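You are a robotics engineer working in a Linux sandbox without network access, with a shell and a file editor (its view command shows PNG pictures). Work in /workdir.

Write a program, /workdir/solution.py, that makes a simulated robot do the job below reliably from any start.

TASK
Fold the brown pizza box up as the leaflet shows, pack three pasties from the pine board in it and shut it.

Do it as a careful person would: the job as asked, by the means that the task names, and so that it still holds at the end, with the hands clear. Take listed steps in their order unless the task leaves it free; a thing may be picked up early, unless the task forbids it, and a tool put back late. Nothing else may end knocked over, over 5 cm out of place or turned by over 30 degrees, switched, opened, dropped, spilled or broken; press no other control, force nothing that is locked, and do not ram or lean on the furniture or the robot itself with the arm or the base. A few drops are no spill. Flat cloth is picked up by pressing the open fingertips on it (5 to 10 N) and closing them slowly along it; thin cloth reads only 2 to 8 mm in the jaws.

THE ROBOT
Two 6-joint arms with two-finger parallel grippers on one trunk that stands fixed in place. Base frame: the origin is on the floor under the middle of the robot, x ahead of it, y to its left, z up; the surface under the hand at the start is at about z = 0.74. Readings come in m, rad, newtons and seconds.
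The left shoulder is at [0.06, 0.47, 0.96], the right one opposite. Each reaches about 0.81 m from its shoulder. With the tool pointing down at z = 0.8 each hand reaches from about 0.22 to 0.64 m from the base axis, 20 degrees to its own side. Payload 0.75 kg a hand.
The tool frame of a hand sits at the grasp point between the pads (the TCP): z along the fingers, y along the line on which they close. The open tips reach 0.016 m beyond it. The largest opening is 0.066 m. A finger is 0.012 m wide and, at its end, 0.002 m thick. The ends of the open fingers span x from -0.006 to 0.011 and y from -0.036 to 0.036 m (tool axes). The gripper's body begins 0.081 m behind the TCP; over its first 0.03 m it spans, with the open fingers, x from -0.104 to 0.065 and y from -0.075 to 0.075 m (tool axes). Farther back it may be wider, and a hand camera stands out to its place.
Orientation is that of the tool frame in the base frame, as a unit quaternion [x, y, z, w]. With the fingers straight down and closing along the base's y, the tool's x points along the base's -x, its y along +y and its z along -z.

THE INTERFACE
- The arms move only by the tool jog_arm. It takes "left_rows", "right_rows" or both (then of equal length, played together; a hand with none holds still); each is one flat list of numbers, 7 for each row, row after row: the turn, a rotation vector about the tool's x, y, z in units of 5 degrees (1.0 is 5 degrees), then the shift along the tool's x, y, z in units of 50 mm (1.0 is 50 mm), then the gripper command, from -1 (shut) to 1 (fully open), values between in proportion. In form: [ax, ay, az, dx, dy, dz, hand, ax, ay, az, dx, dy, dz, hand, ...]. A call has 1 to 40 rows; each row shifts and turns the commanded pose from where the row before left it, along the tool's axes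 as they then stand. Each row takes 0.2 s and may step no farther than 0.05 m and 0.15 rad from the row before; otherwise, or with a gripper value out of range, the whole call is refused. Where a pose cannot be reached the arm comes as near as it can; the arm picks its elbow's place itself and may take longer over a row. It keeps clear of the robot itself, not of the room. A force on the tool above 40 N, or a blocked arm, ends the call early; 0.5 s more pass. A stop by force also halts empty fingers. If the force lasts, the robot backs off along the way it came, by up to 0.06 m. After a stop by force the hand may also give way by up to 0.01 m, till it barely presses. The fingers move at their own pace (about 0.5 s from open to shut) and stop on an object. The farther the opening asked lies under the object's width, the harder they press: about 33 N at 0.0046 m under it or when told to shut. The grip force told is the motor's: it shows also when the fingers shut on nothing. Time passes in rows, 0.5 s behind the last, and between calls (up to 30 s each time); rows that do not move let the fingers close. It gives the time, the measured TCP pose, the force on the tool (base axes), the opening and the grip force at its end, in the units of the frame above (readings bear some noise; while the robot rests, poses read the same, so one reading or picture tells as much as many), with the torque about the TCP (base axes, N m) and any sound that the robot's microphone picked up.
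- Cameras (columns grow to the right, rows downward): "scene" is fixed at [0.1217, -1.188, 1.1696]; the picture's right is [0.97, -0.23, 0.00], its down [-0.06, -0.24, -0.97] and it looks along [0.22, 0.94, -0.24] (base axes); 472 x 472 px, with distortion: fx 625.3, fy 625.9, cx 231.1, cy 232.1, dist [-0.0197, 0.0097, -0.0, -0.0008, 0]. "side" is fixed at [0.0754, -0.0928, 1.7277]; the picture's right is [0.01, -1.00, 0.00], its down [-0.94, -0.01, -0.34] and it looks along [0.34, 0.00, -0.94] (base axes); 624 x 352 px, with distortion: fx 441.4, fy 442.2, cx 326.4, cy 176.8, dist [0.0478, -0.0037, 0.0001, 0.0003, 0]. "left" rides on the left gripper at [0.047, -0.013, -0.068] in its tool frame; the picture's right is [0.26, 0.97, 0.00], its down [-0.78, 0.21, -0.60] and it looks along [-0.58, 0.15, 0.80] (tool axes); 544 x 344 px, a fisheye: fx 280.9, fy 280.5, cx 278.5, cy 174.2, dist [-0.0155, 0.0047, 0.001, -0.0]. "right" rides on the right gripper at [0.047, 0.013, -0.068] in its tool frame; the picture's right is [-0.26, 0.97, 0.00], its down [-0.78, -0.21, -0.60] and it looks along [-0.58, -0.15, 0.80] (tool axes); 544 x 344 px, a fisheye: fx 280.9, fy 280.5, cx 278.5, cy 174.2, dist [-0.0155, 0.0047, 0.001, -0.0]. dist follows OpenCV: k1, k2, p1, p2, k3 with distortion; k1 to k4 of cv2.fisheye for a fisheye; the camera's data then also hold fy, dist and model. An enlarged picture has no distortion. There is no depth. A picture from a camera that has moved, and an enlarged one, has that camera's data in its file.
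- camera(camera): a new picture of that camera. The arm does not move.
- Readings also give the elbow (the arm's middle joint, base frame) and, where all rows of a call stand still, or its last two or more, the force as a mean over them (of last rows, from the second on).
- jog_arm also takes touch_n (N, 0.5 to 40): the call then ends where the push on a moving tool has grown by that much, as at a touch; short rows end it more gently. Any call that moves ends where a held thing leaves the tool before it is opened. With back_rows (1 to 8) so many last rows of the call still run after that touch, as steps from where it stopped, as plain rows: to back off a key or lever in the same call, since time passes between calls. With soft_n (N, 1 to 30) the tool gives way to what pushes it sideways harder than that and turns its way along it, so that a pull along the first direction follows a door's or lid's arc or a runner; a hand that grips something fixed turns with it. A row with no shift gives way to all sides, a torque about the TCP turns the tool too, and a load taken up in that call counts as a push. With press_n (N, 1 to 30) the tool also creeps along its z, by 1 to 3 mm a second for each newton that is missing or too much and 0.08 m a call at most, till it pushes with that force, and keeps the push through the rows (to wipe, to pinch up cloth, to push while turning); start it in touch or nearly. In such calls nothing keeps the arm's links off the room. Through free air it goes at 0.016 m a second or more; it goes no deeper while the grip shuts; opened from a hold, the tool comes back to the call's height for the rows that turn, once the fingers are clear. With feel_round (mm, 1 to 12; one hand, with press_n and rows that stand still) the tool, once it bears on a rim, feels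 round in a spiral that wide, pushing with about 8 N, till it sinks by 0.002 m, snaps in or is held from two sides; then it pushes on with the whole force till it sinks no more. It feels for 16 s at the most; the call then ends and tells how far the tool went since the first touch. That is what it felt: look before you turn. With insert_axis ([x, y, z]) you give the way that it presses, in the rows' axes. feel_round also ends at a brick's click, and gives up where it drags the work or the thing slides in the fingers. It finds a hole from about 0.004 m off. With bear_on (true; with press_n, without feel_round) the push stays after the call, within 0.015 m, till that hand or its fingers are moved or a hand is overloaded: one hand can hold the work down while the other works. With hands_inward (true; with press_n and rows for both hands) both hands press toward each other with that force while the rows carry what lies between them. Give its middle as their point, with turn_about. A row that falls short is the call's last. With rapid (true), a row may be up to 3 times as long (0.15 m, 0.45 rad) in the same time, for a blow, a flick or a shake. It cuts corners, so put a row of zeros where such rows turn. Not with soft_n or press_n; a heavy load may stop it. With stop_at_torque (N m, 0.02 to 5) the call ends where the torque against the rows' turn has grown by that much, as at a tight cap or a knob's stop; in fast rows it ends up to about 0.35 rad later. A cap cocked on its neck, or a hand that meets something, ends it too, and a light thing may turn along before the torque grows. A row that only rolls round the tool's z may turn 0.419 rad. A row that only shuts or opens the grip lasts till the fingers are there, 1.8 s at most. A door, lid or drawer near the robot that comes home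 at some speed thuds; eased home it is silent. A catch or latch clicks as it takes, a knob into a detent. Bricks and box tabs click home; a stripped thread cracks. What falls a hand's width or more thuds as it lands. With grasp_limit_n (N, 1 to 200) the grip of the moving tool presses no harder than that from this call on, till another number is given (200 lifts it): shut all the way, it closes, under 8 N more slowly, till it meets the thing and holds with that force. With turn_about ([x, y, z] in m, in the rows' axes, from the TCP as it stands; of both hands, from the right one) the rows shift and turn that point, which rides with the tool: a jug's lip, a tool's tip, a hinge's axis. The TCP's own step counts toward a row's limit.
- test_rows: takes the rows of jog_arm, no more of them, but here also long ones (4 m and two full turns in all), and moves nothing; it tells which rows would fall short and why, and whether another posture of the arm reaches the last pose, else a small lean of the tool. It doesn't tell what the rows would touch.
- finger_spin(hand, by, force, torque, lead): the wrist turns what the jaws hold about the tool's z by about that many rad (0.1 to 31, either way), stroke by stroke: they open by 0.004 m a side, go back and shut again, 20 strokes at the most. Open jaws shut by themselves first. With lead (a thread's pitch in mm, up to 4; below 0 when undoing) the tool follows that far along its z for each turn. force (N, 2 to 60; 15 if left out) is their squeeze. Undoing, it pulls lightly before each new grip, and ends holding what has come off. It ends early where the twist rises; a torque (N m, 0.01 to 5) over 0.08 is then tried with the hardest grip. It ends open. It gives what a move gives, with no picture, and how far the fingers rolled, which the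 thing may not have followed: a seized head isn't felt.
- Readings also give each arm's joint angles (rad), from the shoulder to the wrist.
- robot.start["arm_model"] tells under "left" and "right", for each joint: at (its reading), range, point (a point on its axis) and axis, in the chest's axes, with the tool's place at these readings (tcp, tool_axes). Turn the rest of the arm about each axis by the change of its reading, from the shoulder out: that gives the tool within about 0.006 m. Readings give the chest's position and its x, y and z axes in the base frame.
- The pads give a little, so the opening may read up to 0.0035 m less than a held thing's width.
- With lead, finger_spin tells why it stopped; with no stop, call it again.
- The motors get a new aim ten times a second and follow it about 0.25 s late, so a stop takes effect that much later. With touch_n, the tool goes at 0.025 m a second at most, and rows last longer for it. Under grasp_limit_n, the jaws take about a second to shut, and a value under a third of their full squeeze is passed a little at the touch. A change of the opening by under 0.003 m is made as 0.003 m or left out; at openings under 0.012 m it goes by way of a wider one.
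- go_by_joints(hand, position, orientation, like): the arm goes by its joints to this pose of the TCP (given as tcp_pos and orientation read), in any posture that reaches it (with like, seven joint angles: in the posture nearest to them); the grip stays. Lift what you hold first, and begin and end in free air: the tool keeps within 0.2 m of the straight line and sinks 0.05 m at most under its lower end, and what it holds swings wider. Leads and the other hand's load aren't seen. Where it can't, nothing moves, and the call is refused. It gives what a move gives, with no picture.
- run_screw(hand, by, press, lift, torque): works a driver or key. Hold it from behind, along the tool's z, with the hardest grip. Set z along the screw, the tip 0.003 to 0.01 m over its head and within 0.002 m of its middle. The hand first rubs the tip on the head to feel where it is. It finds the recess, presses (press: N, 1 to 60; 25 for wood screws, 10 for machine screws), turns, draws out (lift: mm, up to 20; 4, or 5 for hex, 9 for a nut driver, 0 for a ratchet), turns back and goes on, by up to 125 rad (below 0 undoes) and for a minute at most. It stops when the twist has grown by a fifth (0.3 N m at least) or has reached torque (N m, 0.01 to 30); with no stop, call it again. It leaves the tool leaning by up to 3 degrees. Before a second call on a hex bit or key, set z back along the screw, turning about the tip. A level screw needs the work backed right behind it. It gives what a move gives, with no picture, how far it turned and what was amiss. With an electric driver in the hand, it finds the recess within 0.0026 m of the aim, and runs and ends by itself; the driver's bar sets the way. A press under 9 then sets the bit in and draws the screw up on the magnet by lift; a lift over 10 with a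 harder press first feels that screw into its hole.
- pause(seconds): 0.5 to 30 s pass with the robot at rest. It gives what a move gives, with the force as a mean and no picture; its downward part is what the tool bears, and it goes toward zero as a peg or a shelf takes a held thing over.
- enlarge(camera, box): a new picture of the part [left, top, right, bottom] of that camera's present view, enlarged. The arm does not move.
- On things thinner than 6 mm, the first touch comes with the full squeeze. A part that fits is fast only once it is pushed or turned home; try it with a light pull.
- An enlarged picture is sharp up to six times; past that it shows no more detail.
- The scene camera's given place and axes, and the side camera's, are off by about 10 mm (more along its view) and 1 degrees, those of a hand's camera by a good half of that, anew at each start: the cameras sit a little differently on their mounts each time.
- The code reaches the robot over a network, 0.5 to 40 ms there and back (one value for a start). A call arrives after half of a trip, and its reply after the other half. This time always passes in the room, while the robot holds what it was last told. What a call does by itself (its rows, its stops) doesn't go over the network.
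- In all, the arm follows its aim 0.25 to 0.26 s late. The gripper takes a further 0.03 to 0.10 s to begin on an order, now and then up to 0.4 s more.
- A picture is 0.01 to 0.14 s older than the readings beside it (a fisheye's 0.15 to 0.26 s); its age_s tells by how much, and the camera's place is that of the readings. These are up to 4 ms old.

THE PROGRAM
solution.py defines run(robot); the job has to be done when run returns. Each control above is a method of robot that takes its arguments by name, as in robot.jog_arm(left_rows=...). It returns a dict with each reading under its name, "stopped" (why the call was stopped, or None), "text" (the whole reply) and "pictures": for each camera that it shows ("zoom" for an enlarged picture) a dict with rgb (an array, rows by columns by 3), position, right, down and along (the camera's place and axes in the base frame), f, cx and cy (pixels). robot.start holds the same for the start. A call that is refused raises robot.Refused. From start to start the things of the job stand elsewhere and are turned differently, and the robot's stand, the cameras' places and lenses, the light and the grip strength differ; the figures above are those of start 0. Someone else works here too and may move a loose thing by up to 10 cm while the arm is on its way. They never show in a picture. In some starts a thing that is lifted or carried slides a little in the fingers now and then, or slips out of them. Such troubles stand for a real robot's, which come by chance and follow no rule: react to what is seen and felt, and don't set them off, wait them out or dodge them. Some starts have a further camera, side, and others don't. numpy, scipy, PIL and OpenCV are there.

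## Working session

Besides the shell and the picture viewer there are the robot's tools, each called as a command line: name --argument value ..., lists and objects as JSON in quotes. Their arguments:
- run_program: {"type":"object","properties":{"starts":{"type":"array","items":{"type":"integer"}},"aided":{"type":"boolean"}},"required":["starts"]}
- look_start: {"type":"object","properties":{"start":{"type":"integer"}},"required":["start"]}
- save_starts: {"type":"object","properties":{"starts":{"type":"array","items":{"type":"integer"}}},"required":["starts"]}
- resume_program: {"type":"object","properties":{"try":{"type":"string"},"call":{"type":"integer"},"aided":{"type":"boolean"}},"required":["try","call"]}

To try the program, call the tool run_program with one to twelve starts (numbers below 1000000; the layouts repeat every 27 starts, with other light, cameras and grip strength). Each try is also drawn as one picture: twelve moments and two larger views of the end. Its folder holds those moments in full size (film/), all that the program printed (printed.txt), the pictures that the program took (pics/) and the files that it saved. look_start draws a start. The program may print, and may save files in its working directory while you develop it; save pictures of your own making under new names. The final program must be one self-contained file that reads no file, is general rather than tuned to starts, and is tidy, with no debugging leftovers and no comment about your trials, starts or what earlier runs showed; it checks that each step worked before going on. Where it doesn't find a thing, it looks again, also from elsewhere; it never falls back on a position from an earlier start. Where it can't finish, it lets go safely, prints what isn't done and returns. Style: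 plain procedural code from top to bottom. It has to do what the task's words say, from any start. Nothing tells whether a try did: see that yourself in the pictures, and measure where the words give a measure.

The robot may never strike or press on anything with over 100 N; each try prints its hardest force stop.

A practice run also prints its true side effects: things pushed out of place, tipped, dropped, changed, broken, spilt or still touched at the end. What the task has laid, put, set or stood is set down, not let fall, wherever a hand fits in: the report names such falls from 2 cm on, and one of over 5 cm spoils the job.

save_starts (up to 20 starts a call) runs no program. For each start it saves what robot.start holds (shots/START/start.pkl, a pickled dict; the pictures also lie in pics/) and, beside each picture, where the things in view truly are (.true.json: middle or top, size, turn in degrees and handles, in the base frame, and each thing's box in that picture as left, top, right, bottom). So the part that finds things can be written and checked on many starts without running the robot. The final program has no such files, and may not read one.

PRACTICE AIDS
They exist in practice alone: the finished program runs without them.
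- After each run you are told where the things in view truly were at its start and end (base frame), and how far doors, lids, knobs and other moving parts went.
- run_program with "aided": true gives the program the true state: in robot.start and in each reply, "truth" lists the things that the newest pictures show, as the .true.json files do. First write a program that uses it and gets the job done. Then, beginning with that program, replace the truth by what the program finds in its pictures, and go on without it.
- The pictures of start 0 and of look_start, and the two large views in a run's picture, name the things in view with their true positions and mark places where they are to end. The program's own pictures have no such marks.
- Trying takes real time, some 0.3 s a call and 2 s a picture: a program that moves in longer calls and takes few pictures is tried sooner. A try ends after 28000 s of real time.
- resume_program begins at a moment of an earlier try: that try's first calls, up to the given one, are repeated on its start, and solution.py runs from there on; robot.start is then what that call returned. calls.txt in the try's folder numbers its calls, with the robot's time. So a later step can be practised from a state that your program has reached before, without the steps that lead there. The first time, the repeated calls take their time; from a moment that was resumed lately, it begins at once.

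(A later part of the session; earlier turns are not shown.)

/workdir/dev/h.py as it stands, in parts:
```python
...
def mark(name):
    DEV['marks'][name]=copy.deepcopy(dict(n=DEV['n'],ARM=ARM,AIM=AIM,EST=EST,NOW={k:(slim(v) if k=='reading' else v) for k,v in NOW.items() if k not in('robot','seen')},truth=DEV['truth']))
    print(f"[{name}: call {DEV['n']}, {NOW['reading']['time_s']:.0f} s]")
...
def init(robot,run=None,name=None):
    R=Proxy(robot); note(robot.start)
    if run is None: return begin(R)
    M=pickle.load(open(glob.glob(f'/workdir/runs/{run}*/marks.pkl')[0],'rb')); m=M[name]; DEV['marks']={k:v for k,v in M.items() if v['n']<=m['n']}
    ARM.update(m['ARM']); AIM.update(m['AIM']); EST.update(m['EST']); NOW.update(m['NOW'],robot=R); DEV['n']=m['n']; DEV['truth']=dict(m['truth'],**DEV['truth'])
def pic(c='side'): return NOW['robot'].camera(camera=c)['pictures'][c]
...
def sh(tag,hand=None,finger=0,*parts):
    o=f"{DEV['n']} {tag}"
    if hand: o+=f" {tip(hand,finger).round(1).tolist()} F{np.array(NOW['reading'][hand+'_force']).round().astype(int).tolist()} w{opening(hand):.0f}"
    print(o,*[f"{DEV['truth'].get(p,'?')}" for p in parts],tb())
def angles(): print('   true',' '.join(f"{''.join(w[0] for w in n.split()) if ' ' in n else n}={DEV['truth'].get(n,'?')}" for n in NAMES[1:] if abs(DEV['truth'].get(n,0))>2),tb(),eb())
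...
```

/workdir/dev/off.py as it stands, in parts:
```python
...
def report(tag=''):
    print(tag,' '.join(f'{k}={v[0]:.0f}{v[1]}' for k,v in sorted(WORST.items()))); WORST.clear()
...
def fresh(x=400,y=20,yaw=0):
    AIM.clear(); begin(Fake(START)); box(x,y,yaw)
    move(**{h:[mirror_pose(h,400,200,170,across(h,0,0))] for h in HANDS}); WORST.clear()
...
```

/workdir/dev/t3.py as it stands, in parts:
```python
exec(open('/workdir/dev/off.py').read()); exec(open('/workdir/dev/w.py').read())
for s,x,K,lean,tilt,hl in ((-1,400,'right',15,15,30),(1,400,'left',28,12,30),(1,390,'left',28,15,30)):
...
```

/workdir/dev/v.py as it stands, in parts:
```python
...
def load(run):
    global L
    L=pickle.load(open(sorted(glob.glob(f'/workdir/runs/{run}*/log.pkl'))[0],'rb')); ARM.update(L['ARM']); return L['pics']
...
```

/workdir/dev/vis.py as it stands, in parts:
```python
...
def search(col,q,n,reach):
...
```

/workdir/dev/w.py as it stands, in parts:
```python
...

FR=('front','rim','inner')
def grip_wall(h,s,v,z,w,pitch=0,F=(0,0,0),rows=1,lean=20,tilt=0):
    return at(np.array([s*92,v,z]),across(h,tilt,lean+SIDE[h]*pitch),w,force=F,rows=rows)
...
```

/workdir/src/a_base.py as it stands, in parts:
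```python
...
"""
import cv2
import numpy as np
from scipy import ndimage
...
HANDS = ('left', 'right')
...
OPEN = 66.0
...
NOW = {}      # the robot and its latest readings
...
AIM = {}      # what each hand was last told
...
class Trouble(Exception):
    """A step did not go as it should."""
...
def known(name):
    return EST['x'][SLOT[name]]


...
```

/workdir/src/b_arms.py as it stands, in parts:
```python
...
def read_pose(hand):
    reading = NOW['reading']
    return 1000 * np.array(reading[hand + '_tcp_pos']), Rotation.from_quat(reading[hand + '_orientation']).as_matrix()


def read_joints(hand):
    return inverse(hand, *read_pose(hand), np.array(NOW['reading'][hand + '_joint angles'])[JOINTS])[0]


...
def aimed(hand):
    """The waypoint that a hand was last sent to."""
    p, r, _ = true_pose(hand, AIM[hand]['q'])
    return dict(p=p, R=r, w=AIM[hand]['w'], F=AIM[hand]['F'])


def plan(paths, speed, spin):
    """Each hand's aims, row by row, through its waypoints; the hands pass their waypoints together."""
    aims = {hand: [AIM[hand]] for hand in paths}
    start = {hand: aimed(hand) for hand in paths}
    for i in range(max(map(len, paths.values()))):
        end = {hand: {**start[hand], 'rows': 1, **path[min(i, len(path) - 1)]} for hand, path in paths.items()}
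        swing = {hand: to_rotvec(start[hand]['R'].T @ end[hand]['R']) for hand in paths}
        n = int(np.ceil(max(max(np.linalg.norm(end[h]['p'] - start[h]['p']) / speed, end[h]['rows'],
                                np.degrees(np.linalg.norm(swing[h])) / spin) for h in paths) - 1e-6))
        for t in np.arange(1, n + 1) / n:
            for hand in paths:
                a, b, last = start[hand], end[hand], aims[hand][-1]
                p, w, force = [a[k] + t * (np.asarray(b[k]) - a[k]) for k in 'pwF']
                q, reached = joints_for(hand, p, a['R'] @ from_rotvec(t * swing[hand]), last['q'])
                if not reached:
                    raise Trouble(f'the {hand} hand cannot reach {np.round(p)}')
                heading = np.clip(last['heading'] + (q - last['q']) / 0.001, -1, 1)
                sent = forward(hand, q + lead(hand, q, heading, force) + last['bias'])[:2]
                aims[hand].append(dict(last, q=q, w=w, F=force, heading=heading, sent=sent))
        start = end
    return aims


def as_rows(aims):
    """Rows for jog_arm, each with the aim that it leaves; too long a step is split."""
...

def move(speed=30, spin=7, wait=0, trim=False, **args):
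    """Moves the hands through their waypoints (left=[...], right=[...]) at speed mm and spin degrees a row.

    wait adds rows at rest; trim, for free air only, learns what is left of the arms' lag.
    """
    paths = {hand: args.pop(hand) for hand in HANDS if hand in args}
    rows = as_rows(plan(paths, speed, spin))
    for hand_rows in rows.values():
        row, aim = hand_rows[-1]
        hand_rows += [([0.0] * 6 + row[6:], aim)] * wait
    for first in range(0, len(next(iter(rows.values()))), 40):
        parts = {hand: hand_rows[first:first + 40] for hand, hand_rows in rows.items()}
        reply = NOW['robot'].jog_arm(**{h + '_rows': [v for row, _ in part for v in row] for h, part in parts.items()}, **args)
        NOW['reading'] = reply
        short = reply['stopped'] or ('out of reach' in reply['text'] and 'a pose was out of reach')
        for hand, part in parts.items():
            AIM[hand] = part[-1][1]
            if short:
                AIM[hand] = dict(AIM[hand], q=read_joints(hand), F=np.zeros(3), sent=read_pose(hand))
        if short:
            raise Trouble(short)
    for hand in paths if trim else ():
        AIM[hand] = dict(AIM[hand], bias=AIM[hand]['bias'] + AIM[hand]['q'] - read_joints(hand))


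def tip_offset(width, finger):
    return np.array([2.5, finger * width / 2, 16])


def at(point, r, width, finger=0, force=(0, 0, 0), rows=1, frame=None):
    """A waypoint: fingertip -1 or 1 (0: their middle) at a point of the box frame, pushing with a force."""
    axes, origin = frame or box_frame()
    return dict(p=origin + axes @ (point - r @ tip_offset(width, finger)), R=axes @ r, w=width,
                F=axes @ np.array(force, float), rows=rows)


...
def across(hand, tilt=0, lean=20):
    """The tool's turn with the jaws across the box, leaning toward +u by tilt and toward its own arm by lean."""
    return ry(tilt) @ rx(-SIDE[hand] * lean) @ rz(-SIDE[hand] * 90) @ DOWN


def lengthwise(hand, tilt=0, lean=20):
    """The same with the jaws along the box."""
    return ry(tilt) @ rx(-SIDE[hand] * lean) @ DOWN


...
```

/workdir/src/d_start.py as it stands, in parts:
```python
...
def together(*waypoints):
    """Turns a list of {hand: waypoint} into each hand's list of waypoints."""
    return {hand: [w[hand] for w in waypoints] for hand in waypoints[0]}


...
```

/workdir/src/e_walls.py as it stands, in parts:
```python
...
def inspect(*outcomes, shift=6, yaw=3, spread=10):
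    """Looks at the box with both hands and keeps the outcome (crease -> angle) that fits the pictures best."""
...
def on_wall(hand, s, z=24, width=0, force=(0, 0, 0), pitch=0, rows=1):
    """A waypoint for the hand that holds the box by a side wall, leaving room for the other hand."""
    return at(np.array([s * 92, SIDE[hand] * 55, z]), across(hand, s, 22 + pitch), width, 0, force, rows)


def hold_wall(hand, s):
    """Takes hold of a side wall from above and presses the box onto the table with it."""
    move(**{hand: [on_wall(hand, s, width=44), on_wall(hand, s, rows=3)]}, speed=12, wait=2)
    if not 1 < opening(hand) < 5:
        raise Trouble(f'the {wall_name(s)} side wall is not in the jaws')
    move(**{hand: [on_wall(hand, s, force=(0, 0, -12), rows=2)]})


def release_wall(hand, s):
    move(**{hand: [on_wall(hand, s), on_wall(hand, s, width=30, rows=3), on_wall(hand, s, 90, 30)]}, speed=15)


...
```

resume_program --try "043_start3" --call 137 --aided true

```text
start 3: the program ran to its end; ended at 317 s after 38 calls; force stops 0; side effects: oven box front is still touched; oven box inner is still touched; oven box left side is still touched; picture: runs/044_start3/film.png
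truly, at the start (base frame, m): brown pizza box middle [0.464, -0.033, 0.741], turned -12.0 degrees; pasty middle [0.442, -0.323, 0.764], turned -92.0 degrees; brown pizza box inside top [0.465, -0.031, 0.743], turned -12.0 degrees; pasty middle [0.362, -0.326, 0.764], turned -81.0 degrees; pasty middle [0.522, -0.319, 0.764], turned -84.0 degrees; brown pizza box left side middle [0.351, -0.008, 0.741], turned to 0.0 degrees (shut 90.0, open 0.0); brown pizza box left back ear middle [0.377, 0.11, 0.741], turned to 0.0 degrees (shut 90.0, open 0.0); pine board middle [0.442, -0.323, 0.746], turned -87.0 degrees; brown pizza box back wall middle [0.49, 0.085, 0.741], turned to -0.0 degrees (shut 90.0, open 0.0); brown pizza box left front ear middle [0.325, -0.127, 0.741], turned to -0.0 degrees (shut 90.0, open 0.0); brown pizza box inner wall middle [0.427, -0.204, 0.741], turned to 0.0 degrees (shut 90.0, open 0.0); brown pizza box left lid wing middle [0.412, 0.224, 0.741], turned to 0.0 degrees (shut 90.0, open 0.0); brown pizza box wall top middle [0.432, -0.177, 0.741], turned to -0.0 degrees (shut 90.0, open 0.0); brown pizza box front wall middle [0.438, -0.151, 0.741], turned to -0.0 degrees (shut 90.0, open 0.0); brown pizza box lid middle [0.515, 0.198, 0.741], turned to 0.0 degrees (shut 90.0, open 0.0); brown pizza box right side middle [0.577, -0.057, 0.741], turned to 0.0 degrees (shut 90.0, open 0.0)
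truly, at the end (base frame, m): brown pizza box middle [0.405, 0.033, 0.741], turned 4.0 degrees; pasty middle [0.442, -0.323, 0.764], turned -92.0 degrees; brown pizza box inside top [0.405, 0.035, 0.743], turned 4.0 degrees; pasty middle [0.362, -0.326, 0.764], turned -81.0 degrees; pasty middle [0.522, -0.319, 0.764], turned -84.0 degrees; brown pizza box wall top middle [0.412, -0.06, 0.789], turned to 98.0 degrees (shut 90.0, open 0.0); brown pizza box inner wall middle [0.41, -0.043, 0.769], turned to 48.4 degrees (shut 90.0, open 0.0); brown pizza box front wall middle [0.412, -0.063, 0.766], turned to 90.5 degrees (shut 90.0, open 0.0); brown pizza box left front ear middle [0.35, -0.065, 0.765], turned to 90.0 degrees (shut 90.0, open 0.0); brown pizza box left side middle [0.313, 0.026, 0.766], turned to 90.1 degrees (shut 90.0, open 0.0); brown pizza box left back ear middle [0.333, 0.124, 0.765], turned to 83.8 degrees (shut 90.0, open 0.0); brown pizza box right front ear middle [0.473, -0.055, 0.765], turned to 91.0 degrees (shut 90.0, open 0.0); brown pizza box back wall middle [0.396, 0.153, 0.742], turned to 0.3 degrees (shut 90.0, open 0.0); brown pizza box right side middle [0.496, 0.04, 0.766], turned to 90.6 degrees (shut 90.0, open 0.0); brown pizza box right back ear middle [0.462, 0.132, 0.765], turned to 87.8 degrees (shut 90.0, open 0.0); brown pizza box left lid wing middle [0.281, 0.264, 0.742], turned to 0.5 degrees (shut 90.0, open 0.0)
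truly, parts that move: brown pizza box left side turns from 90 (shut) to 0 (open) degrees: 0 at the start, 0 to 92 on the way, 90.1 at the end; brown pizza box left back ear turns from 90 (shut) to 0 (open) degrees: 0 at the start, -33.1 to 158.1 on the way, 83.8 at the end; brown pizza box back wall turns from 90 (shut) to 0 (open) degrees: -0 at the start, -0.1 to 2.8 on the way, 0.3 at the end; brown pizza box left front ear turns from 90 (shut) to 0 (open) degrees: -0 at the start, -30.1 to 154.5 on the way, 90 at the end; brown pizza box inner wall turns from 90 (shut) to 0 (open) degrees: 0 at the start, 0 to 48.4 on the way, 48.4 at the end; brown pizza box left lid wing turns from 90 (shut) to 0 (open) degrees: 0 at the start, 0 to 0.5 on the way, 0.5 at the end; brown pizza box wall top turns from 90 (shut) to 0 (open) degrees: -0 at the start, -0 to 98.4 on the way, 98 at the end; brown pizza box front wall turns from 90 (shut) to 0 (open) degrees: -0 at the start, -0 to 90.6 on the way, 90.5 at the end
148 sq [-88.1, 63.4, 19.6] F[-4, 4, 3] w22 158.1 88.4 box 401,26,1
   true near=88.5 nfe=81.9 nbe=83.9 far=88.9 ffe=82.5 fbe=87.9 box 401,26,1 est 404.4,20.6,0.8
   est 81.9
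[ears: call 153, 282 s]
155 grip [-91.9, 46.0, 24.2] F[1, 1, 5] w2 89.3 box 399,25,1
156 tip [-15.0, -213.3, 5.8] F[-4, -2, 2] w66 0.1 -0.0 0.0 box 400,24,1 tilt5 z12
158 in [-14.3, -181.9, 5.0] F[-4, -4, 3] w66 0.1 -0.0 0.0 box 399,24,1 tilt5 z12
159 down [-13.8, -182.2, 4.0] F[-4, -3, 1] w66 8.8 4.3 3.5 box 401,27,2
160 -160 [-11.4, -161.8, 6.3] F[-4, -7, 2] w66 15.0 9.1 7.9 box 401,27,2
161 -138 [-8.5, -142.3, 10.1] F[-4, -9, 4] w66 23.5 11.2 9.9 box 401,27,2
162 -125 [-12.2, -124.7, 24.1] F[2, -2, -7] w66 44.0 2.8 2.5 box 401,27,2 tilt1 z2
163 -112 [-12.6, -110.3, 34.5] F[0, -5, -5] w66 68.6 1.3 1.4 box 401,27,2 tilt2 z3
164 -103 [-13.2, -101.7, 38.0] F[-3, -8, 0] w66 82.6 1.3 1.4 box 401,27,2 tilt2 z4
165 rest [-14.3, -239.3, 60.2] F[5, 4, -5] w66 38.1 1.3 1.3 box 401,27,2
[front up: call 165, 304 s]
167 (-130, 62) [-11.1, -131.3, 65.0] F[-3, -4, 2] w29 64.9 3.7 3.2 88.7 86.1 91.2 85.6 box 405,33,5 tilt1 z2
168 (-115, 72) [-14.3, -112.9, 75.2] F[-2, -3, -2] w40 75.2 4.1 3.5 89.2 87.6 91.9 85.6 box 405,33,5 tilt2 z3
169 (-100, 78) [-13.4, -98.1, 79.6] F[-4, -5, 1] w50 84.4 4.6 3.9 89.4 88.9 90.6 85.6 box 405,33,4 tilt1 z1
170 (-80, 73) [-13.6, -79.1, 74.0] F[-3, -6, 5] w53 90.6 18.0 11.9 90.1 90.7 90.1 85.6 box 405,33,4
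171 (-74, 62) [-14.1, -70.0, 67.1] F[-3, -5, 8] w54 90.6 39.6 12.1 90.1 91.8 90.1 85.6 box 405,33,4
172 (-62, 56) [-14.0, -63.1, 54.7] F[-5, -7, 6] w43 90.6 68.2 11.6 90.7 94.2 90.0 86.9 box 405,33,4
173 (-62, 42) [-13.8, -60.5, 41.8] F[-5, -5, 6] w40 90.6 93.5 11.1 90.1 94.2 90.0 89.9 box 405,33,4
174 (-68, 28) [-13.7, -62.2, 33.3] F[-4, -4, 8] w31 90.6 98.4 24.6 90.1 92.6 90.0 90.6 box 405,33,4
  !! 175 stopped in row 2 (right hand): the held thing left the tool; the commanded pose is now the measured one
Traceback (most recent call last):
  File "<string>", line 51, in run
  File "solution.py", line 7, in run
    front_up(); mark('front up'); front_roll(); mark('front'); pic('scene'); angles()
                                  ~~~~~~~~~~^^
  File "<string>", line 24, in front_roll
  File "/workdir/src/b_arms.py", line 155, in move
    raise Trouble(short)
<run_path>.Trouble: stopped in row 2 (right hand): the held thing left the tool; the commanded pose is now the measured one

[error: call 175, 317 s]
```

```bash
cd /workdir; cat > /tmp/a.py <<'E'
exec(open('dev/v.py').read())
P=load('044')
for l in L['log'][-4:]: print(l['n'],l['r']['left_force'],l['r']['left_tcp_pos'],l['r']['left_width'],l['r']['right_finger_force'],l['r']['right_width'],l['r']['stopped'])
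E
python3 /tmp/a.py; tail -3 runs/044*/calls.txt | cut -c1-300
```

```text
172 [0.5, 1.7, 17.2] [0.3101, 0.0804, 0.7776] 0.002 0.0 0.0434 None
173 [0.7, -0.3, 17.5] [0.3101, 0.0804, 0.7776] 0.002 0.5 0.0403 None
174 [-0.1, 1.5, 16.2] [0.3101, 0.0803, 0.7776] 0.002 1.1 0.0313 None
175 [-1.8, 1.4, 2.6] [0.31, 0.0799, 0.7775] 0.002 3.9 0.022 stopped in row 2 (right hand): the held thing left the tool; the commanded pose is now the measured one
173 313.9 s jog_arm
174 315.7 s jog_arm
175 317.4 s jog_arm
```

```bash
cd /workdir; grep -rh "out of reach" runs/*/printed.txt | cut -c1-330 | sort | uniq | head -4; python3 - <<'E'
s=open('src/b_arms.py').read()
i=s.index('def move('); j=s.index('def tip_offset')
s=s[:i]+'''def move(speed=30, spin=7, wait=0, trim=False, carrying=False, **args):
    """Moves the hands through their waypoints (left=[...], right=[...]) at speed mm and spin degrees a row.

    wait adds rows at rest; trim, for free air only, learns what is left of the arms' lag. Card that slides from
    between the fingers stops the robot; unless something is being carried, the move then goes on.
    """
    paths = {hand: args.pop(hand) for hand in HANDS if hand in args}
    resting = {hand: [aimed(hand)] for hand in HANDS if hand not in paths}
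    rows = as_rows(plan(paths, speed, spin))
    for hand_rows in rows.values():
        row, aim = hand_rows[-1]
        hand_rows += [([0.0] * 6 + row[6:], aim)] * wait
    for first in range(0, len(next(iter(rows.values()))), 40):
        parts = {hand: hand_rows[first:first + 40] for hand, hand_rows in rows.items()}
        reply = NOW['robot'].jog_arm(**{h + '_rows': [v for row, _ in part for v in row] for h, part in parts.items()}, **args)
        NOW['reading'] = reply
        stop = reply['stopped'] or ('out of reach' in reply['text'] and 'a pose was out of reach')
        row = re.search(r'stopped in row (\\d+)', stop or '')
        for hand, part in parts.items():
            AIM[hand] = part[min(int(row[1]), len(part)) - 1 if row else -1][1]
        if stop:
            for hand in HANDS if reply['stopped'] else parts:
                AIM[hand] = dict(AIM[hand], q=read_joints(hand), F=np.zeros(3), sent=read_pose(hand))
            if carrying or 'left the tool' not in stop:
                raise Trouble(stop)
            rest = {hand: path[min(AIM[hand]['leg'], len(path) - 1):] for hand, path in paths.items()}
            return move(speed, spin, wait, trim, **rest, **resting, **args)
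    for hand in paths if trim else ():
        AIM[hand] = dict(AIM[hand], bias=AIM[hand]['bias'] + AIM[hand]['q'] - read_joints(hand))


'''+s[j:]
s=s.replace("heading=heading, sent=sent))","heading=heading, sent=sent, leg=i))")
open('src/b_arms.py','w').write(s)
s=open('src/a_base.py').read()
s=s.replace("import cv2\n","import re\n\nimport cv2\n")
open('src/a_base.py','w').write(s)
E
cat > src/f_front.py <<'E'
# ---------------------------------------------------------------- the front wall

def front_finger(finger, v, z, lean, width, push=(0, 0)):
    """Both hands' waypoints: a right fingertip (-1 outer, 1 inner) at work, the left hand holding the box against it."""
    return {'right': at(np.array([-35, v, z]), lengthwise('right', 0, lean), width, finger, (0, *push)),
            'left': on_wall('left', -1, force=(0, -0.6 * push[0], -14))}


def lift_front():
    """Tips the box by its near wall, slips a finger under the front edge and sweeps the front wall up."""
    def hook(v, z, push=(0, 0)):
        return front_finger(-1, v, z, 35, OPEN, push)

    move(left=[on_wall('left', -1, z, 44) for z in (90, 65)], right=[hook(-214, z)['right'] for z in (90, 45)], wait=1, trim=True)
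    hold_wall('left', -1, 0)
    move(left=[on_wall('left', -1, 34, pitch=6)], right=[hook(-214, 5)['right']], speed=8, spin=2, wait=1)
    move(right=[hook(-182, 5)['right']], speed=8)
    move(left=[on_wall('left', -1), on_wall('left', -1, force=(0, 0, -14), rows=2)], speed=4, spin=2)
    move(**together(hook(-160, 7, (2, 0)), hook(-138, 12, (2, 0)), hook(-125, 25, (3, 2)), hook(-112, 36, (4, 1)),
                    hook(-103, 38, (4, 0))), speed=6, wait=12)
    sh('up', 'right', -1, *FR)
    move(**together(hook(-125, 30), hook(-160, 35), hook(-200, 45), hook(-235, 60)), speed=12)


def roll_front():
    """Rolls the inner wall over the ears with one finger, the other one behind the front wall, and pinches it home."""
    def squeeze(z, width, rows=1):
        return at(np.array([-35, -93, z]), lengthwise('right', 0, 0), width, rows=rows)

    move(**together(front_finger(1, -200, 54, 25, 24), front_finger(1, -160, 54, 25, 24)), speed=15)
    path = ((-130, 62, 25, 30, (2, 0)), (-115, 72, 25, 40, (2, 0)), (-100, 78, 27, 50, (2, 0)), (-80, 73, 30, 54, (3, -2)),
            (-72, 64, 30, 52, (2, -3)), (-62, 55, 27, 44, (2, -4)), (-61, 42, 20, 42, (1, -4)), (-66, 29, 10, 35, (0, -3)),
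            (-76, 20, 4, 25, (0, -2)))
    move(**together(*[front_finger(1, *step) for step in path]), speed=6, spin=3)
    sh('rolled', 'right', 1, *FR, 'near front ear', 'far front ear', 'near', 'far')
    for g in (10, 20, 33):
        move(right=[squeeze(16, 0)], wait=6, grasp_limit_n=g)
        sh('sq', 'right', 1, *FR, 'near front ear', 'far front ear', 'near', 'far'); print(opening('right'))
    move(right=[squeeze(16, 40, 3), squeeze(90, 40)], speed=15, grasp_limit_n=200)
    release_wall('left', -1)


E
python3 - <<'E'
s=open('/workdir/src/e_walls.py').read()
s=s.replace("def hold_wall(hand, s):","def hold_wall(hand, s, force=12):").replace("on_wall(hand, s, force=(0, 0, -12), rows=2)","on_wall(hand, s, force=(0, 0, -force), rows=2)")
open('/workdir/src/e_walls.py','w').write(s)
open('/workdir/dev/w.py','w').write("FR=('front','rim','inner')\n")
E
cat > /tmp/a.py <<'E'
exec(open('dev/off.py').read()); exec(open('dev/w.py').read())
def opening(h): return max(2,AIM[h]['w'])
fresh(400,20); lift_front(); report('up'); roll_front(); report('roll')
E
python3 /tmp/a.py
cat > solution.py <<'E'
exec(open('/workdir/dev/h.py').read()); exec(open('/workdir/dev/w.py').read())
@guarded
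def run(robot):
    init(robot,'044','ears')
    lift_front(); mark('front up'); roll_front(); angles(); inspect(dict(front=90,rim=90,inner=90),dict(front=55,rim=55,inner=45)); mark('front'); pic('scene'); angles(); print([known(n) for n in FR])
E
```

```text
  !! 105 right hand out of reach, approached as far as the arm can: row 2 (row 2: the arm would meet the robot's body; short by 0.012 m and 0.035 rad)
  !! 108 right hand out of reach, approached as far as the arm can: row 1 (row 1: the arm would meet the robot's body; short by 0.01 m and 0.017 rad)
  !! 110 right hand out of reach, approached as far as the arm can: row 2 (row 2: the arm would meet the robot's body; short by 0.015 m and 0.0 rad)
  !! 112 right hand out of reach, approached as far as the arm can: row 2 (row 2: the arm would meet the robot's body; short by 0.005 m and 0.0 rad)
up hands=61 l limit=40j1 l q5=23 r limit=38j1 r q5=30 stand=82l table=37rcarr-1
2
2
2
roll hands=34 l limit=40j1 l q5=26 r limit=26j1 r q5=32 stand=87l table=70lcam
```

resume_program --try "044_start3" --call 153 --aided true

```text
start 3: the program ran to its end; ended at 329 s after 20 calls; force stops 0; side effects: none; picture: runs/045_start3/film.png
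truly, at the start (base frame, m): brown pizza box middle [0.464, -0.033, 0.741], turned -12.0 degrees; pasty middle [0.442, -0.323, 0.764], turned -92.0 degrees; brown pizza box inside top [0.465, -0.031, 0.743], turned -12.0 degrees; pasty middle [0.362, -0.326, 0.764], turned -81.0 degrees; pasty middle [0.522, -0.319, 0.764], turned -84.0 degrees; brown pizza box left side middle [0.351, -0.008, 0.741], turned to 0.0 degrees (shut 90.0, open 0.0); brown pizza box left back ear middle [0.377, 0.11, 0.741], turned to 0.0 degrees (shut 90.0, open 0.0); pine board middle [0.442, -0.323, 0.746], turned -87.0 degrees; brown pizza box back wall middle [0.49, 0.085, 0.741], turned to -0.0 degrees (shut 90.0, open 0.0); brown pizza box left front ear middle [0.325, -0.127, 0.741], turned to -0.0 degrees (shut 90.0, open 0.0); brown pizza box inner wall middle [0.427, -0.204, 0.741], turned to 0.0 degrees (shut 90.0, open 0.0); brown pizza box left lid wing middle [0.412, 0.224, 0.741], turned to 0.0 degrees (shut 90.0, open 0.0); brown pizza box wall top middle [0.432, -0.177, 0.741], turned to -0.0 degrees (shut 90.0, open 0.0); brown pizza box front wall middle [0.438, -0.151, 0.741], turned to -0.0 degrees (shut 90.0, open 0.0); brown pizza box lid middle [0.515, 0.198, 0.741], turned to 0.0 degrees (shut 90.0, open 0.0); brown pizza box right side middle [0.577, -0.057, 0.741], turned to 0.0 degrees (shut 90.0, open 0.0)
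truly, at the end (base frame, m): brown pizza box middle [0.398, 0.026, 0.741], turned 1.0 degrees; pasty middle [0.442, -0.323, 0.764], turned -92.0 degrees; brown pizza box inside top [0.398, 0.028, 0.743], turned 1.0 degrees; pasty middle [0.362, -0.326, 0.764], turned -81.0 degrees; pasty middle [0.522, -0.319, 0.764], turned -84.0 degrees; brown pizza box inner wall middle [0.401, -0.08, 0.801], turned to 33.4 degrees (shut 90.0, open 0.0); brown pizza box wall top middle [0.401, -0.1, 0.782], turned to 55.8 degrees (shut 90.0, open 0.0); brown pizza box left back ear middle [0.33, 0.12, 0.766], turned to 83.8 degrees (shut 90.0, open 0.0); brown pizza box front wall middle [0.401, -0.086, 0.76], turned to 51.4 degrees (shut 90.0, open 0.0); brown pizza box left front ear middle [0.337, -0.071, 0.766], turned to 86.2 degrees (shut 90.0, open 0.0); brown pizza box back wall middle [0.395, 0.147, 0.742], turned to 0.1 degrees (shut 90.0, open 0.0); brown pizza box lid middle [0.392, 0.262, 0.742], turned to -0.1 degrees (shut 90.0, open 0.0); brown pizza box right back ear middle [0.46, 0.122, 0.765], turned to 87.8 degrees (shut 90.0, open 0.0); brown pizza box right front ear middle [0.462, -0.067, 0.765], turned to 87.7 degrees (shut 90.0, open 0.0); brown pizza box left lid wing middle [0.286, 0.263, 0.742], turned to 0.5 degrees (shut 90.0, open 0.0); brown pizza box right lid wing middle [0.498, 0.268, 0.742], turned to 0.3 degrees (shut 90.0, open 0.0)
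truly, parts that move: brown pizza box left side turns from 90 (shut) to 0 (open) degrees: 0 at the start, 0 to 91.9 on the way, 88.6 at the end; brown pizza box left back ear turns from 90 (shut) to 0 (open) degrees: 0 at the start, -33.1 to 158.1 on the way, 83.8 at the end; brown pizza box back wall turns from 90 (shut) to 0 (open) degrees: -0 at the start, -0.1 to 2.8 on the way, 0.1 at the end; brown pizza box left front ear turns from 90 (shut) to 0 (open) degrees: -0 at the start, -0 to 89.9 on the way, 86.2 at the end; brown pizza box inner wall turns from 90 (shut) to 0 (open) degrees: 0 at the start, 0 to 62.1 on the way, 33.4 at the end; brown pizza box left lid wing turns from 90 (shut) to 0 (open) degrees: 0 at the start, 0 to 0.5 on the way, 0.5 at the end; brown pizza box wall top turns from 90 (shut) to 0 (open) degrees: -0 at the start, -0 to 97.5 on the way, 55.8 at the end; brown pizza box front wall turns from 90 (shut) to 0 (open) degrees: -0 at the start, -0 to 90.4 on the way, 51.4 at the end
160 up [-35.7, -99.0, 37.4] F[-3, -8, 1] w66 89.2 1.3 1.4 box 398,26,1 tilt3 z5
[front up: call 161, 304 s]
  !! 163 stopped in row 29 (right hand): the held thing left the tool; the commanded pose is now the measured one
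164 rolled [-33.3, -72.9, 23.7] F[2, 2, 7] w25 90.4 97.5 48.3 89.9 91.1 90.0 90.5 box 398,26,1
165 sq [-33.5, -77.9, 21.6] F[-5, -6, 3] w20 90.1 97.2 59.6 89.7 89.7 90.0 90.5 box 398,26,1
19.599999999999998
166 sq [-33.3, -78.3, 21.6] F[-1, -3, 7] w19 89.9 96.7 60.7 89.6 89.6 89.9 90.5 box 398,26,1
19.099999999999998
167 sq [-33.3, -79.0, 21.5] F[-5, -8, 3] w18 89.3 96.3 62.1 89.6 89.6 89.9 90.5 box 398,26,2
18.4
   true front=51.4 rim=55.8 inner=33.4 near=88.6 nfe=86.2 nbe=83.8 far=90.5 ffe=87.7 fbe=87.8 box 398,26,1 est 404.4,20.6,0.8
[front: call 172, 328 s]
   true front=51.4 rim=55.8 inner=33.4 near=88.6 nfe=86.2 nbe=83.8 far=90.5 ffe=87.7 fbe=87.8 box 398,26,1 est 401.4,20.0,0.9
[np.float64(50.828348494210516), np.float64(51.01509867439991), np.float64(40.428952547347215)]
```

```bash
cd /workdir; python3 - <<'E'
s=open('src/f_front.py').read()
i=s.index("    for g in (10, 20, 33)"); j=s.index("    release_wall")
s=s[:i]+'''    mark('rolled')
    pinch_front()


def pinch_front():
    def squeeze(z, width, lean=0, grip=None, rows=1):
        return dict(at(np.array([-35, -98, z]), lengthwise('right', 0, lean), width, -1, rows=rows), w=width if grip is None else grip)
    move(right=[squeeze(22, 30, -5), squeeze(15, 30, -5)], speed=5)
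    move(right=[squeeze(15, 18, -5, 0)], wait=5, grasp_limit_n=15)
    for lean in (-5, 2, 8, 14, 20):
        move(right=[squeeze(15, opening('right'), lean, 0)], spin=2, wait=2)
        sh(f'sq {lean}', 'right', 1, *FR, 'near front ear', 'far front ear', 'near', 'far')
    move(right=[squeeze(16, 40, 10, rows=3), squeeze(90, 40)], speed=15, grasp_limit_n=200)
'''+s[j:]
s=s.replace("(-66, 29, 10, 35, (0, -3)),\n            (-76, 20, 4, 25, (0, -2)))","(-65, 31, 10, 36, (0, -3)),\n            (-70, 24, 2, 30, (0, -1)))")
open('src/f_front.py','w').write(s)
E
cat > solution.py <<'E'
exec(open('/workdir/dev/h.py').read()); exec(open('/workdir/dev/w.py').read())
@guarded
def run(robot):
    init(robot,'045','front up')
    roll_front(); angles(); inspect(dict(front=90,rim=90,inner=90),dict(front=55,rim=55,inner=45)); mark('front'); pic('scene'); angles(); print([round(known(n)) for n in FR])
E
```

```text
(no output)
```

resume_program --try "045_start3" --call 161 --aided true

```text
start 3: the program ran to its end; ended at 335 s after 17 calls; force stops 0; side effects: none; picture: runs/046_start3/film.png
truly, at the start (base frame, m): brown pizza box middle [0.464, -0.033, 0.741], turned -12.0 degrees; pasty middle [0.442, -0.323, 0.764], turned -92.0 degrees; brown pizza box inside top [0.465, -0.031, 0.743], turned -12.0 degrees; pasty middle [0.362, -0.326, 0.764], turned -81.0 degrees; pasty middle [0.522, -0.319, 0.764], turned -84.0 degrees; brown pizza box left side middle [0.351, -0.008, 0.741], turned to 0.0 degrees (shut 90.0, open 0.0); brown pizza box left back ear middle [0.377, 0.11, 0.741], turned to 0.0 degrees (shut 90.0, open 0.0); pine board middle [0.442, -0.323, 0.746], turned -87.0 degrees; brown pizza box back wall middle [0.49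, 0.085, 0.741], turned to -0.0 degrees (shut 90.0, open 0.0); brown pizza box left front ear middle [0.325, -0.127, 0.741], turned to -0.0 degrees (shut 90.0, open 0.0); brown pizza box inner wall middle [0.427, -0.204, 0.741], turned to 0.0 degrees (shut 90.0, open 0.0); brown pizza box left lid wing middle [0.412, 0.224, 0.741], turned to 0.0 degrees (shut 90.0, open 0.0); brown pizza box wall top middle [0.432, -0.177, 0.741], turned to -0.0 degrees (shut 90.0, open 0.0); brown pizza box front wall middle [0.438, -0.151, 0.741], turned to -0.0 degrees (shut 90.0, open 0.0); brown pizza box lid middle [0.515, 0.198, 0.741], turned to 0.0 degrees (shut 90.0, open 0.0); brown pizza box right side middle [0.577, -0.057, 0.741], turned to 0.0 degrees (shut 90.0, open 0.0)
truly, at the end (base frame, m): brown pizza box middle [0.398, 0.023, 0.742], turned 1.0 degrees; pasty middle [0.442, -0.323, 0.764], turned -92.0 degrees; brown pizza box inside top [0.398, 0.025, 0.743], turned 1.0 degrees; pasty middle [0.362, -0.326, 0.764], turned -81.0 degrees; pasty middle [0.522, -0.319, 0.764], turned -84.0 degrees; brown pizza box inner wall middle [0.4, -0.082, 0.8], turned to 35.2 degrees (shut 90.0, open 0.0); brown pizza box wall top middle [0.4, -0.102, 0.783], turned to 56.3 degrees (shut 90.0, open 0.0); brown pizza box left back ear middle [0.332, 0.118, 0.766], turned to 83.8 degrees (shut 90.0, open 0.0); brown pizza box front wall middle [0.4, -0.088, 0.761], turned to 51.8 degrees (shut 90.0, open 0.0); brown pizza box left front ear middle [0.337, -0.073, 0.766], turned to 86.2 degrees (shut 90.0, open 0.0); brown pizza box back wall middle [0.396, 0.144, 0.742], turned to -0.0 degrees (shut 90.0, open 0.0); brown pizza box lid middle [0.395, 0.259, 0.741], turned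 to 0.0 degrees (shut 90.0, open 0.0); brown pizza box right front ear middle [0.462, -0.07, 0.765], turned to 87.7 degrees (shut 90.0, open 0.0); brown pizza box right back ear middle [0.461, 0.118, 0.765], turned to 87.8 degrees (shut 90.0, open 0.0); brown pizza box left lid wing middle [0.289, 0.261, 0.742], turned to 1.0 degrees (shut 90.0, open 0.0); brown pizza box left side middle [0.306, 0.022, 0.766], turned to 88.6 degrees (shut 90.0, open 0.0)
truly, parts that move: brown pizza box left side turns from 90 (shut) to 0 (open) degrees: 0 at the start, 0 to 91.9 on the way, 88.6 at the end; brown pizza box left back ear turns from 90 (shut) to 0 (open) degrees: 0 at the start, 0 to 83.9 on the way, 83.8 at the end; brown pizza box back wall turns from 90 (shut) to 0 (open) degrees: -0 at the start, -0.1 to 2.8 on the way, -0 at the end; brown pizza box left front ear turns from 90 (shut) to 0 (open) degrees: -0 at the start, -0 to 90 on the way, 86.2 at the end; brown pizza box inner wall turns from 90 (shut) to 0 (open) degrees: 0 at the start, 0 to 63.5 on the way, 35.2 at the end; brown pizza box left lid wing turns from 90 (shut) to 0 (open) degrees: 0 at the start, 0 to 1 on the way, 1 at the end; brown pizza box wall top turns from 90 (shut) to 0 (open) degrees: -0 at the start, -0 to 98.1 on the way, 56.3 at the end; brown pizza box front wall turns from 90 (shut) to 0 (open) degrees: -0 at the start, -0 to 90.5 on the way, 51.8 at the end
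  !! 163 stopped in row 30 (right hand): the held thing left the tool; the commanded pose is now the measured one
  !! 164 stopped in row 1 (right hand): the held thing left the tool; the commanded pose is now the measured one
165 rolled [-34.3, -66.9, 28.3] F[4, 4, 0] w30 90.5 97.6 32.9 90.0 90.6 90.0 90.5 box 398,26,2
[rolled: call 165, 315 s]
168 sq -5 [-28.6, -76.1, 19.5] F[-4, -9, 4] w21 90.5 96.8 59.6 90.0 90.0 90.0 90.5 box 400,27,2
169 sq 2 [-28.5, -78.2, 21.9] F[6, 4, 1] w19 89.5 96.5 61.4 89.6 89.6 89.9 90.5 box 400,27,2
170 sq 8 [-28.5, -79.9, 23.7] F[7, 5, -1] w18 88.7 96.0 63.2 89.5 89.6 89.9 90.5 box 400,27,2
171 sq 14 [-28.4, -80.6, 25.5] F[4, 2, 2] w17 88.7 95.9 63.4 89.5 89.6 89.8 90.5 box 400,27,2
172 sq 20 [-28.2, -81.3, 27.4] F[6, 3, 2] w17 88.7 95.8 63.5 89.5 89.6 89.8 90.5 box 400,27,2
   true front=51.8 rim=56.3 inner=35.2 near=88.6 nfe=86.2 nbe=83.8 far=90.5 ffe=87.7 fbe=87.8 box 398,23,1 est 404.4,20.6,0.8
[front: call 177, 334 s]
   true front=51.8 rim=56.3 inner=35.2 near=88.6 nfe=86.2 nbe=83.8 far=90.5 ffe=87.7 fbe=87.8 box 398,23,1 est 401.8,17.3,0.4
[51, 50, 43]
```

```bash
cd /workdir; python3 - <<'E'
s=open('src/f_front.py').read()
i=s.index("    move(right=[squeeze(22, 30, -5)"); j=s.index("    move(right=[squeeze(16, 40, 10")
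s=s[:i]+'''    move(right=[squeeze(22, 33, -5), squeeze(14, 27, -5), squeeze(7, 25, -5)], speed=4, wait=1)
    sh('low', 'right', 1, *FR)
    move(right=[squeeze(7, 22, -5, 0)], wait=3)
    for lean in (-5, 2, 8, 14, 20):
        move(right=[squeeze(7, opening('right'), lean, 0)], spin=2, wait=2)
        sh(f'sq {lean}', 'right', 1, *FR, 'near front ear', 'far front ear', 'near', 'far'); print(NOW['reading']['right_finger_force'])
'''+s[j:]
s+="    release_wall('left', -1)\n" if 0 else ''
open('src/f_front.py','w').write(s)
E
tail -22 src/f_front.py | head -3
cat > solution.py <<'E'
exec(open('/workdir/dev/h.py').read()); exec(open('/workdir/dev/w.py').read())
@guarded
def run(robot):
    init(robot,'046','rolled')
    pinch_front(); angles(); inspect(dict(front=90,rim=90,inner=90),dict(front=55,rim=55,inner=45)); mark('front'); pic('scene'); angles(); print([round(known(n)) for n in FR])
E
```

```text
    path = ((-130, 62, 25, 30, (2, 0)), (-115, 72, 25, 40, (2, 0)), (-100, 78, 27, 50, (2, 0)), (-80, 73, 30, 54, (3, -2)),
            (-72, 64, 30, 52, (2, -3)), (-62, 55, 27, 44, (2, -4)), (-61, 42, 20, 42, (1, -4)), (-65, 31, 10, 36, (0, -3)),
            (-70, 24, 2, 30, (0, -1)))
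```

resume_program --try "046_start3" --call 165 --aided true

```text
start 3: the program ran to its end; ended at 337 s after 14 calls; force stops 0; side effects: none; picture: runs/047_start3/film.png
truly, at the start (base frame, m): brown pizza box middle [0.464, -0.033, 0.741], turned -12.0 degrees; pasty middle [0.442, -0.323, 0.764], turned -92.0 degrees; brown pizza box inside top [0.465, -0.031, 0.743], turned -12.0 degrees; pasty middle [0.362, -0.326, 0.764], turned -81.0 degrees; pasty middle [0.522, -0.319, 0.764], turned -84.0 degrees; brown pizza box left side middle [0.351, -0.008, 0.741], turned to 0.0 degrees (shut 90.0, open 0.0); brown pizza box left back ear middle [0.377, 0.11, 0.741], turned to 0.0 degrees (shut 90.0, open 0.0); pine board middle [0.442, -0.323, 0.746], turned -87.0 degrees; brown pizza box back wall middle [0.49, 0.085, 0.741], turned to -0.0 degrees (shut 90.0, open 0.0); brown pizza box left front ear middle [0.325, -0.127, 0.741], turned to -0.0 degrees (shut 90.0, open 0.0); brown pizza box inner wall middle [0.427, -0.204, 0.741], turned to 0.0 degrees (shut 90.0, open 0.0); brown pizza box left lid wing middle [0.412, 0.224, 0.741], turned to 0.0 degrees (shut 90.0, open 0.0); brown pizza box wall top middle [0.432, -0.177, 0.741], turned to -0.0 degrees (shut 90.0, open 0.0); brown pizza box front wall middle [0.438, -0.151, 0.741], turned to -0.0 degrees (shut 90.0, open 0.0); brown pizza box lid middle [0.515, 0.198, 0.741], turned to 0.0 degrees (shut 90.0, open 0.0); brown pizza box right side middle [0.577, -0.057, 0.741], turned to 0.0 degrees (shut 90.0, open 0.0)
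truly, at the end (base frame, m): brown pizza box middle [0.398, 0.022, 0.742], turned 0.0 degrees; pasty middle [0.442, -0.323, 0.764], turned -92.0 degrees; brown pizza box inside top [0.398, 0.024, 0.743], turned 0.0 degrees; pasty middle [0.362, -0.326, 0.764], turned -81.0 degrees; pasty middle [0.522, -0.319, 0.764], turned -84.0 degrees; brown pizza box wall top middle [0.398, -0.103, 0.783], turned to 54.8 degrees (shut 90.0, open 0.0); brown pizza box inner wall middle [0.398, -0.079, 0.791], turned to 60.2 degrees (shut 90.0, open 0.0); brown pizza box front wall middle [0.398, -0.089, 0.761], turned to 51.8 degrees (shut 90.0, open 0.0); brown pizza box left back ear middle [0.333, 0.118, 0.766], turned to 83.7 degrees (shut 90.0, open 0.0); brown pizza box left front ear middle [0.335, -0.073, 0.767], turned to 85.7 degrees (shut 90.0, open 0.0); brown pizza box back wall middle [0.398, 0.143, 0.742], turned to -0.0 degrees (shut 90.0, open 0.0); brown pizza box lid middle [0.398, 0.259, 0.741], turned to 0.0 degrees (shut 90.0, open 0.0); brown pizza box right front ear middle [0.461, -0.072, 0.765], turned to 87.7 degrees (shut 90.0, open 0.0); brown pizza box right back ear middle [0.462, 0.117, 0.765], turned to 87.8 degrees (shut 90.0, open 0.0); brown pizza box left lid wing middle [0.292, 0.262, 0.742], turned to 1.3 degrees (shut 90.0, open 0.0); brown pizza box left side middle [0.306, 0.022, 0.766], turned to 87.9 degrees (shut 90.0, open 0.0)
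truly, parts that move: brown pizza box left side turns from 90 (shut) to 0 (open) degrees: 0 at the start, 0 to 90 on the way, 87.9 at the end; brown pizza box left back ear turns from 90 (shut) to 0 (open) degrees: 0 at the start, 0 to 83.8 on the way, 83.7 at the end; brown pizza box back wall turns from 90 (shut) to 0 (open) degrees: -0 at the start, -0.2 to 0.6 on the way, -0 at the end; brown pizza box left front ear turns from 90 (shut) to 0 (open) degrees: -0 at the start, -0 to 90 on the way, 85.7 at the end; brown pizza box inner wall turns from 90 (shut) to 0 (open) degrees: 0 at the start, 0 to 111 on the way, 60.2 at the end; brown pizza box left lid wing turns from 90 (shut) to 0 (open) degrees: 0 at the start, 0 to 1.3 on the way, 1.3 at the end; brown pizza box wall top turns from 90 (shut) to 0 (open) degrees: -0 at the start, -0 to 98 on the way, 54.8 at the end; brown pizza box front wall turns from 90 (shut) to 0 (open) degrees: -0 at the start, -0 to 90.5 on the way, 51.8 at the end
  !! 166 stopped in row 6 (right hand): the held thing left the tool; the commanded pose is now the measured one
167 low [-27.0, -72.8, 13.1] F[-3, -6, 10] w25 90.5 97.5 58.6 box 401,27,2
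169 sq -5 [-26.8, -78.7, 14.0] F[2, -3, -2] w18 90.5 78.4 86.7 90.0 90.6 89.1 90.5 box 401,27,2
24.7
170 sq 2 [-26.3, -87.7, 14.9] F[4, 3, 3] w8 90.0 69.9 110.2 89.6 90.6 88.8 90.5 box 402,28,3
32.0
171 sq 8 [-27.6, -87.6, 15.5] F[7, 8, 0] w10 89.9 68.9 111.0 89.6 90.6 88.8 90.5 box 401,26,2
32.1
172 sq 14 [-28.3, -85.1, 16.5] F[8, 9, -1] w13 89.5 65.9 108.3 89.6 90.6 88.6 90.5 box 401,26,2
32.6
173 sq 20 [-28.4, -82.7, 17.5] F[7, 5, -2] w17 89.0 63.2 105.6 89.5 90.6 88.5 90.4 box 401,25,1
31.8
   true front=51.8 rim=54.8 inner=60.2 near=87.9 nfe=85.7 nbe=83.7 far=90.4 ffe=90.6 fbe=87.8 box 398,22,0 est 404.4,20.6,0.8
[front: call 178, 336 s]
   true front=51.8 rim=54.8 inner=60.2 near=87.9 nfe=85.7 nbe=83.7 far=90.4 ffe=87.7 fbe=87.8 box 398,22,0 est 401.2,16.7,-0.4
[51, 64, 40]
```

```bash
cd /workdir; python3 - <<'E'
s=open('src/f_front.py').read()
i=s.index("    for lean in (-5, 2, 8"); j=s.index("    move(right=[squeeze(16, 40, 10")
s=s[:i]+'''    for lean, g, z in ((-5, 200, 7), (1, 200, 7), (-2, 200, 7), (-2, 15, 7), (-2, 7, 7), (-2, 7, 2)):
        move(right=[squeeze(z, opening('right'), lean, 0)], spin=2, wait=3, grasp_limit_n=g)
        sh(f'sq {lean} {g}', 'right', 1, *FR); print(NOW['reading']['right_finger_force'])
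'''+s[j:].replace("squeeze(16, 40, 10, rows=3)","squeeze(10, 8, -2, 36, rows=3), squeeze(10, 36, 0)")
open('src/f_front.py','w').write(s)
E
```

```text
(no output)
```

resume_program --try "046_start3" --call 165 --aided true

```text
start 3: the program ran to its end; ended at 336 s after 14 calls; force stops 0; side effects: none; picture: runs/048_start3/film.png
truly, at the start (base frame, m): brown pizza box middle [0.464, -0.033, 0.741], turned -12.0 degrees; pasty middle [0.442, -0.323, 0.764], turned -92.0 degrees; brown pizza box inside top [0.465, -0.031, 0.743], turned -12.0 degrees; pasty middle [0.362, -0.326, 0.764], turned -81.0 degrees; pasty middle [0.522, -0.319, 0.764], turned -84.0 degrees; brown pizza box left side middle [0.351, -0.008, 0.741], turned to 0.0 degrees (shut 90.0, open 0.0); brown pizza box left back ear middle [0.377, 0.11, 0.741], turned to 0.0 degrees (shut 90.0, open 0.0); pine board middle [0.442, -0.323, 0.746], turned -87.0 degrees; brown pizza box back wall middle [0.49, 0.085, 0.741], turned to -0.0 degrees (shut 90.0, open 0.0); brown pizza box left front ear middle [0.325, -0.127, 0.741], turned to -0.0 degrees (shut 90.0, open 0.0); brown pizza box inner wall middle [0.427, -0.204, 0.741], turned to 0.0 degrees (shut 90.0, open 0.0); brown pizza box left lid wing middle [0.412, 0.224, 0.741], turned to 0.0 degrees (shut 90.0, open 0.0); brown pizza box wall top middle [0.432, -0.177, 0.741], turned to -0.0 degrees (shut 90.0, open 0.0); brown pizza box front wall middle [0.438, -0.151, 0.741], turned to -0.0 degrees (shut 90.0, open 0.0); brown pizza box lid middle [0.515, 0.198, 0.741], turned to 0.0 degrees (shut 90.0, open 0.0); brown pizza box right side middle [0.577, -0.057, 0.741], turned to 0.0 degrees (shut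 90.0, open 0.0)
truly, at the end (base frame, m): brown pizza box middle [0.399, 0.025, 0.741], turned 1.0 degrees; pasty middle [0.442, -0.323, 0.764], turned -92.0 degrees; brown pizza box inside top [0.399, 0.027, 0.743], turned 1.0 degrees; pasty middle [0.362, -0.326, 0.764], turned -81.0 degrees; pasty middle [0.522, -0.319, 0.764], turned -84.0 degrees; brown pizza box wall top middle [0.401, -0.068, 0.79], turned to 80.5 degrees (shut 90.0, open 0.0); brown pizza box left back ear middle [0.331, 0.12, 0.766], turned to 83.7 degrees (shut 90.0, open 0.0); brown pizza box left front ear middle [0.338, -0.069, 0.766], turned to 89.6 degrees (shut 90.0, open 0.0); brown pizza box front wall middle [0.401, -0.071, 0.766], turned to 89.5 degrees (shut 90.0, open 0.0); brown pizza box inner wall middle [0.401, -0.064, 0.767], turned to 98.6 degrees (shut 90.0, open 0.0); brown pizza box back wall middle [0.396, 0.146, 0.742], turned to 0.1 degrees (shut 90.0, open 0.0); brown pizza box lid middle [0.393, 0.262, 0.742], turned to -0.2 degrees (shut 90.0, open 0.0); brown pizza box right back ear middle [0.461, 0.121, 0.765], turned to 87.8 degrees (shut 90.0, open 0.0); brown pizza box left lid wing middle [0.287, 0.262, 0.742], turned to 0.5 degrees (shut 90.0, open 0.0); brown pizza box left side middle [0.307, 0.023, 0.766], turned to 89.1 degrees (shut 90.0, open 0.0); brown pizza box right lid wing middle [0.499, 0.268, 0.742], turned to 0.3 degrees (shut 90.0, open 0.0)
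truly, parts that move: brown pizza box left side turns from 90 (shut) to 0 (open) degrees: 0 at the start, 0 to 90 on the way, 89.1 at the end; brown pizza box left back ear turns from 90 (shut) to 0 (open) degrees: 0 at the start, 0 to 83.8 on the way, 83.7 at the end; brown pizza box back wall turns from 90 (shut) to 0 (open) degrees: -0 at the start, -0 to 0.4 on the way, 0.1 at the end; brown pizza box left front ear turns from 90 (shut) to 0 (open) degrees: -0 at the start, -0 to 90 on the way, 89.6 at the end; brown pizza box inner wall turns from 90 (shut) to 0 (open) degrees: 0 at the start, 0 to 110.5 on the way, 98.6 at the end; brown pizza box left lid wing turns from 90 (shut) to 0 (open) degrees: 0 at the start, 0 to 0.5 on the way, 0.5 at the end; brown pizza box wall top turns from 90 (shut) to 0 (open) degrees: -0 at the start, -0 to 98 on the way, 80.5 at the end; brown pizza box front wall turns from 90 (shut) to 0 (open) degrees: -0 at the start, -0 to 90.5 on the way, 89.5 at the end
166 low [-28.3, -72.0, 14.0] F[0, -2, 8] w26 90.5 97.8 56.4 box 399,27,2
168 sq -5 200 [-27.9, -80.2, 14.8] F[4, 2, 3] w17 90.5 76.1 90.7 box 400,27,2
23.0
169 sq 1 200 [-27.2, -87.6, 15.7] F[5, 3, 3] w9 90.0 69.5 110.5 box 400,27,2
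16.1
170 sq -2 200 [-27.3, -87.8, 15.2] F[-5, -8, 6] w9 90.1 72.7 107.5 box 400,27,2
15.1
171 sq -2 15 [-27.3, -87.8, 15.2] F[-3, -8, 7] w9 90.1 72.8 107.4 box 400,27,2
15.8
172 sq -2 7 [-27.3, -87.8, 15.2] F[-4, -8, 8] w9 90.1 72.8 107.4 box 400,27,2
15.1
173 sq -2 7 [-27.2, -87.6, 14.7] F[-7, -13, 16] w9 90.5 78.2 102.1 box 400,27,2
15.5
   true front=89.5 rim=80.5 inner=98.6 near=89.1 nfe=89.6 nbe=83.7 far=90.5 ffe=90.6 fbe=87.8 box 399,25,1 est 404.4,20.6,0.8
[front: call 178, 336 s]
   true front=89.5 rim=80.5 inner=98.6 near=89.1 nfe=89.6 nbe=83.7 far=90.5 ffe=90.6 fbe=87.8 box 399,25,1 est 402.0,19.9,0.8
[92, 93, 90]
```

```bash
cd /workdir; cat > solution.py <<'E'
exec(open('/workdir/dev/h.py').read()); exec(open('/workdir/dev/w.py').read())
@guarded
def run(robot):
    init(robot,'048','front')
    P=lambda z,F=0,rows=1: at(np.array([0,-90,z]),across('right',0,0),0,0,(0,0,-F),rows)
    move(right=[P(90),P(62)],wait=1,trim=True)
    move(right=[P(52)],speed=5); sh('touch','right',0,*FR)
    for F in (5,10,15,20,25):
        move(right=[P(51,F,2)],wait=1); sh(F,'right',0,*FR)
    print({k:v for k,v in NOW['reading'].items() if not k.startswith(('left','right','chest','truth','text','pictures'))})
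    move(right=[P(52),P(90)]); angles(); inspect(); mark('front2'); angles(); pic()
E
```

```text
(no output)
```

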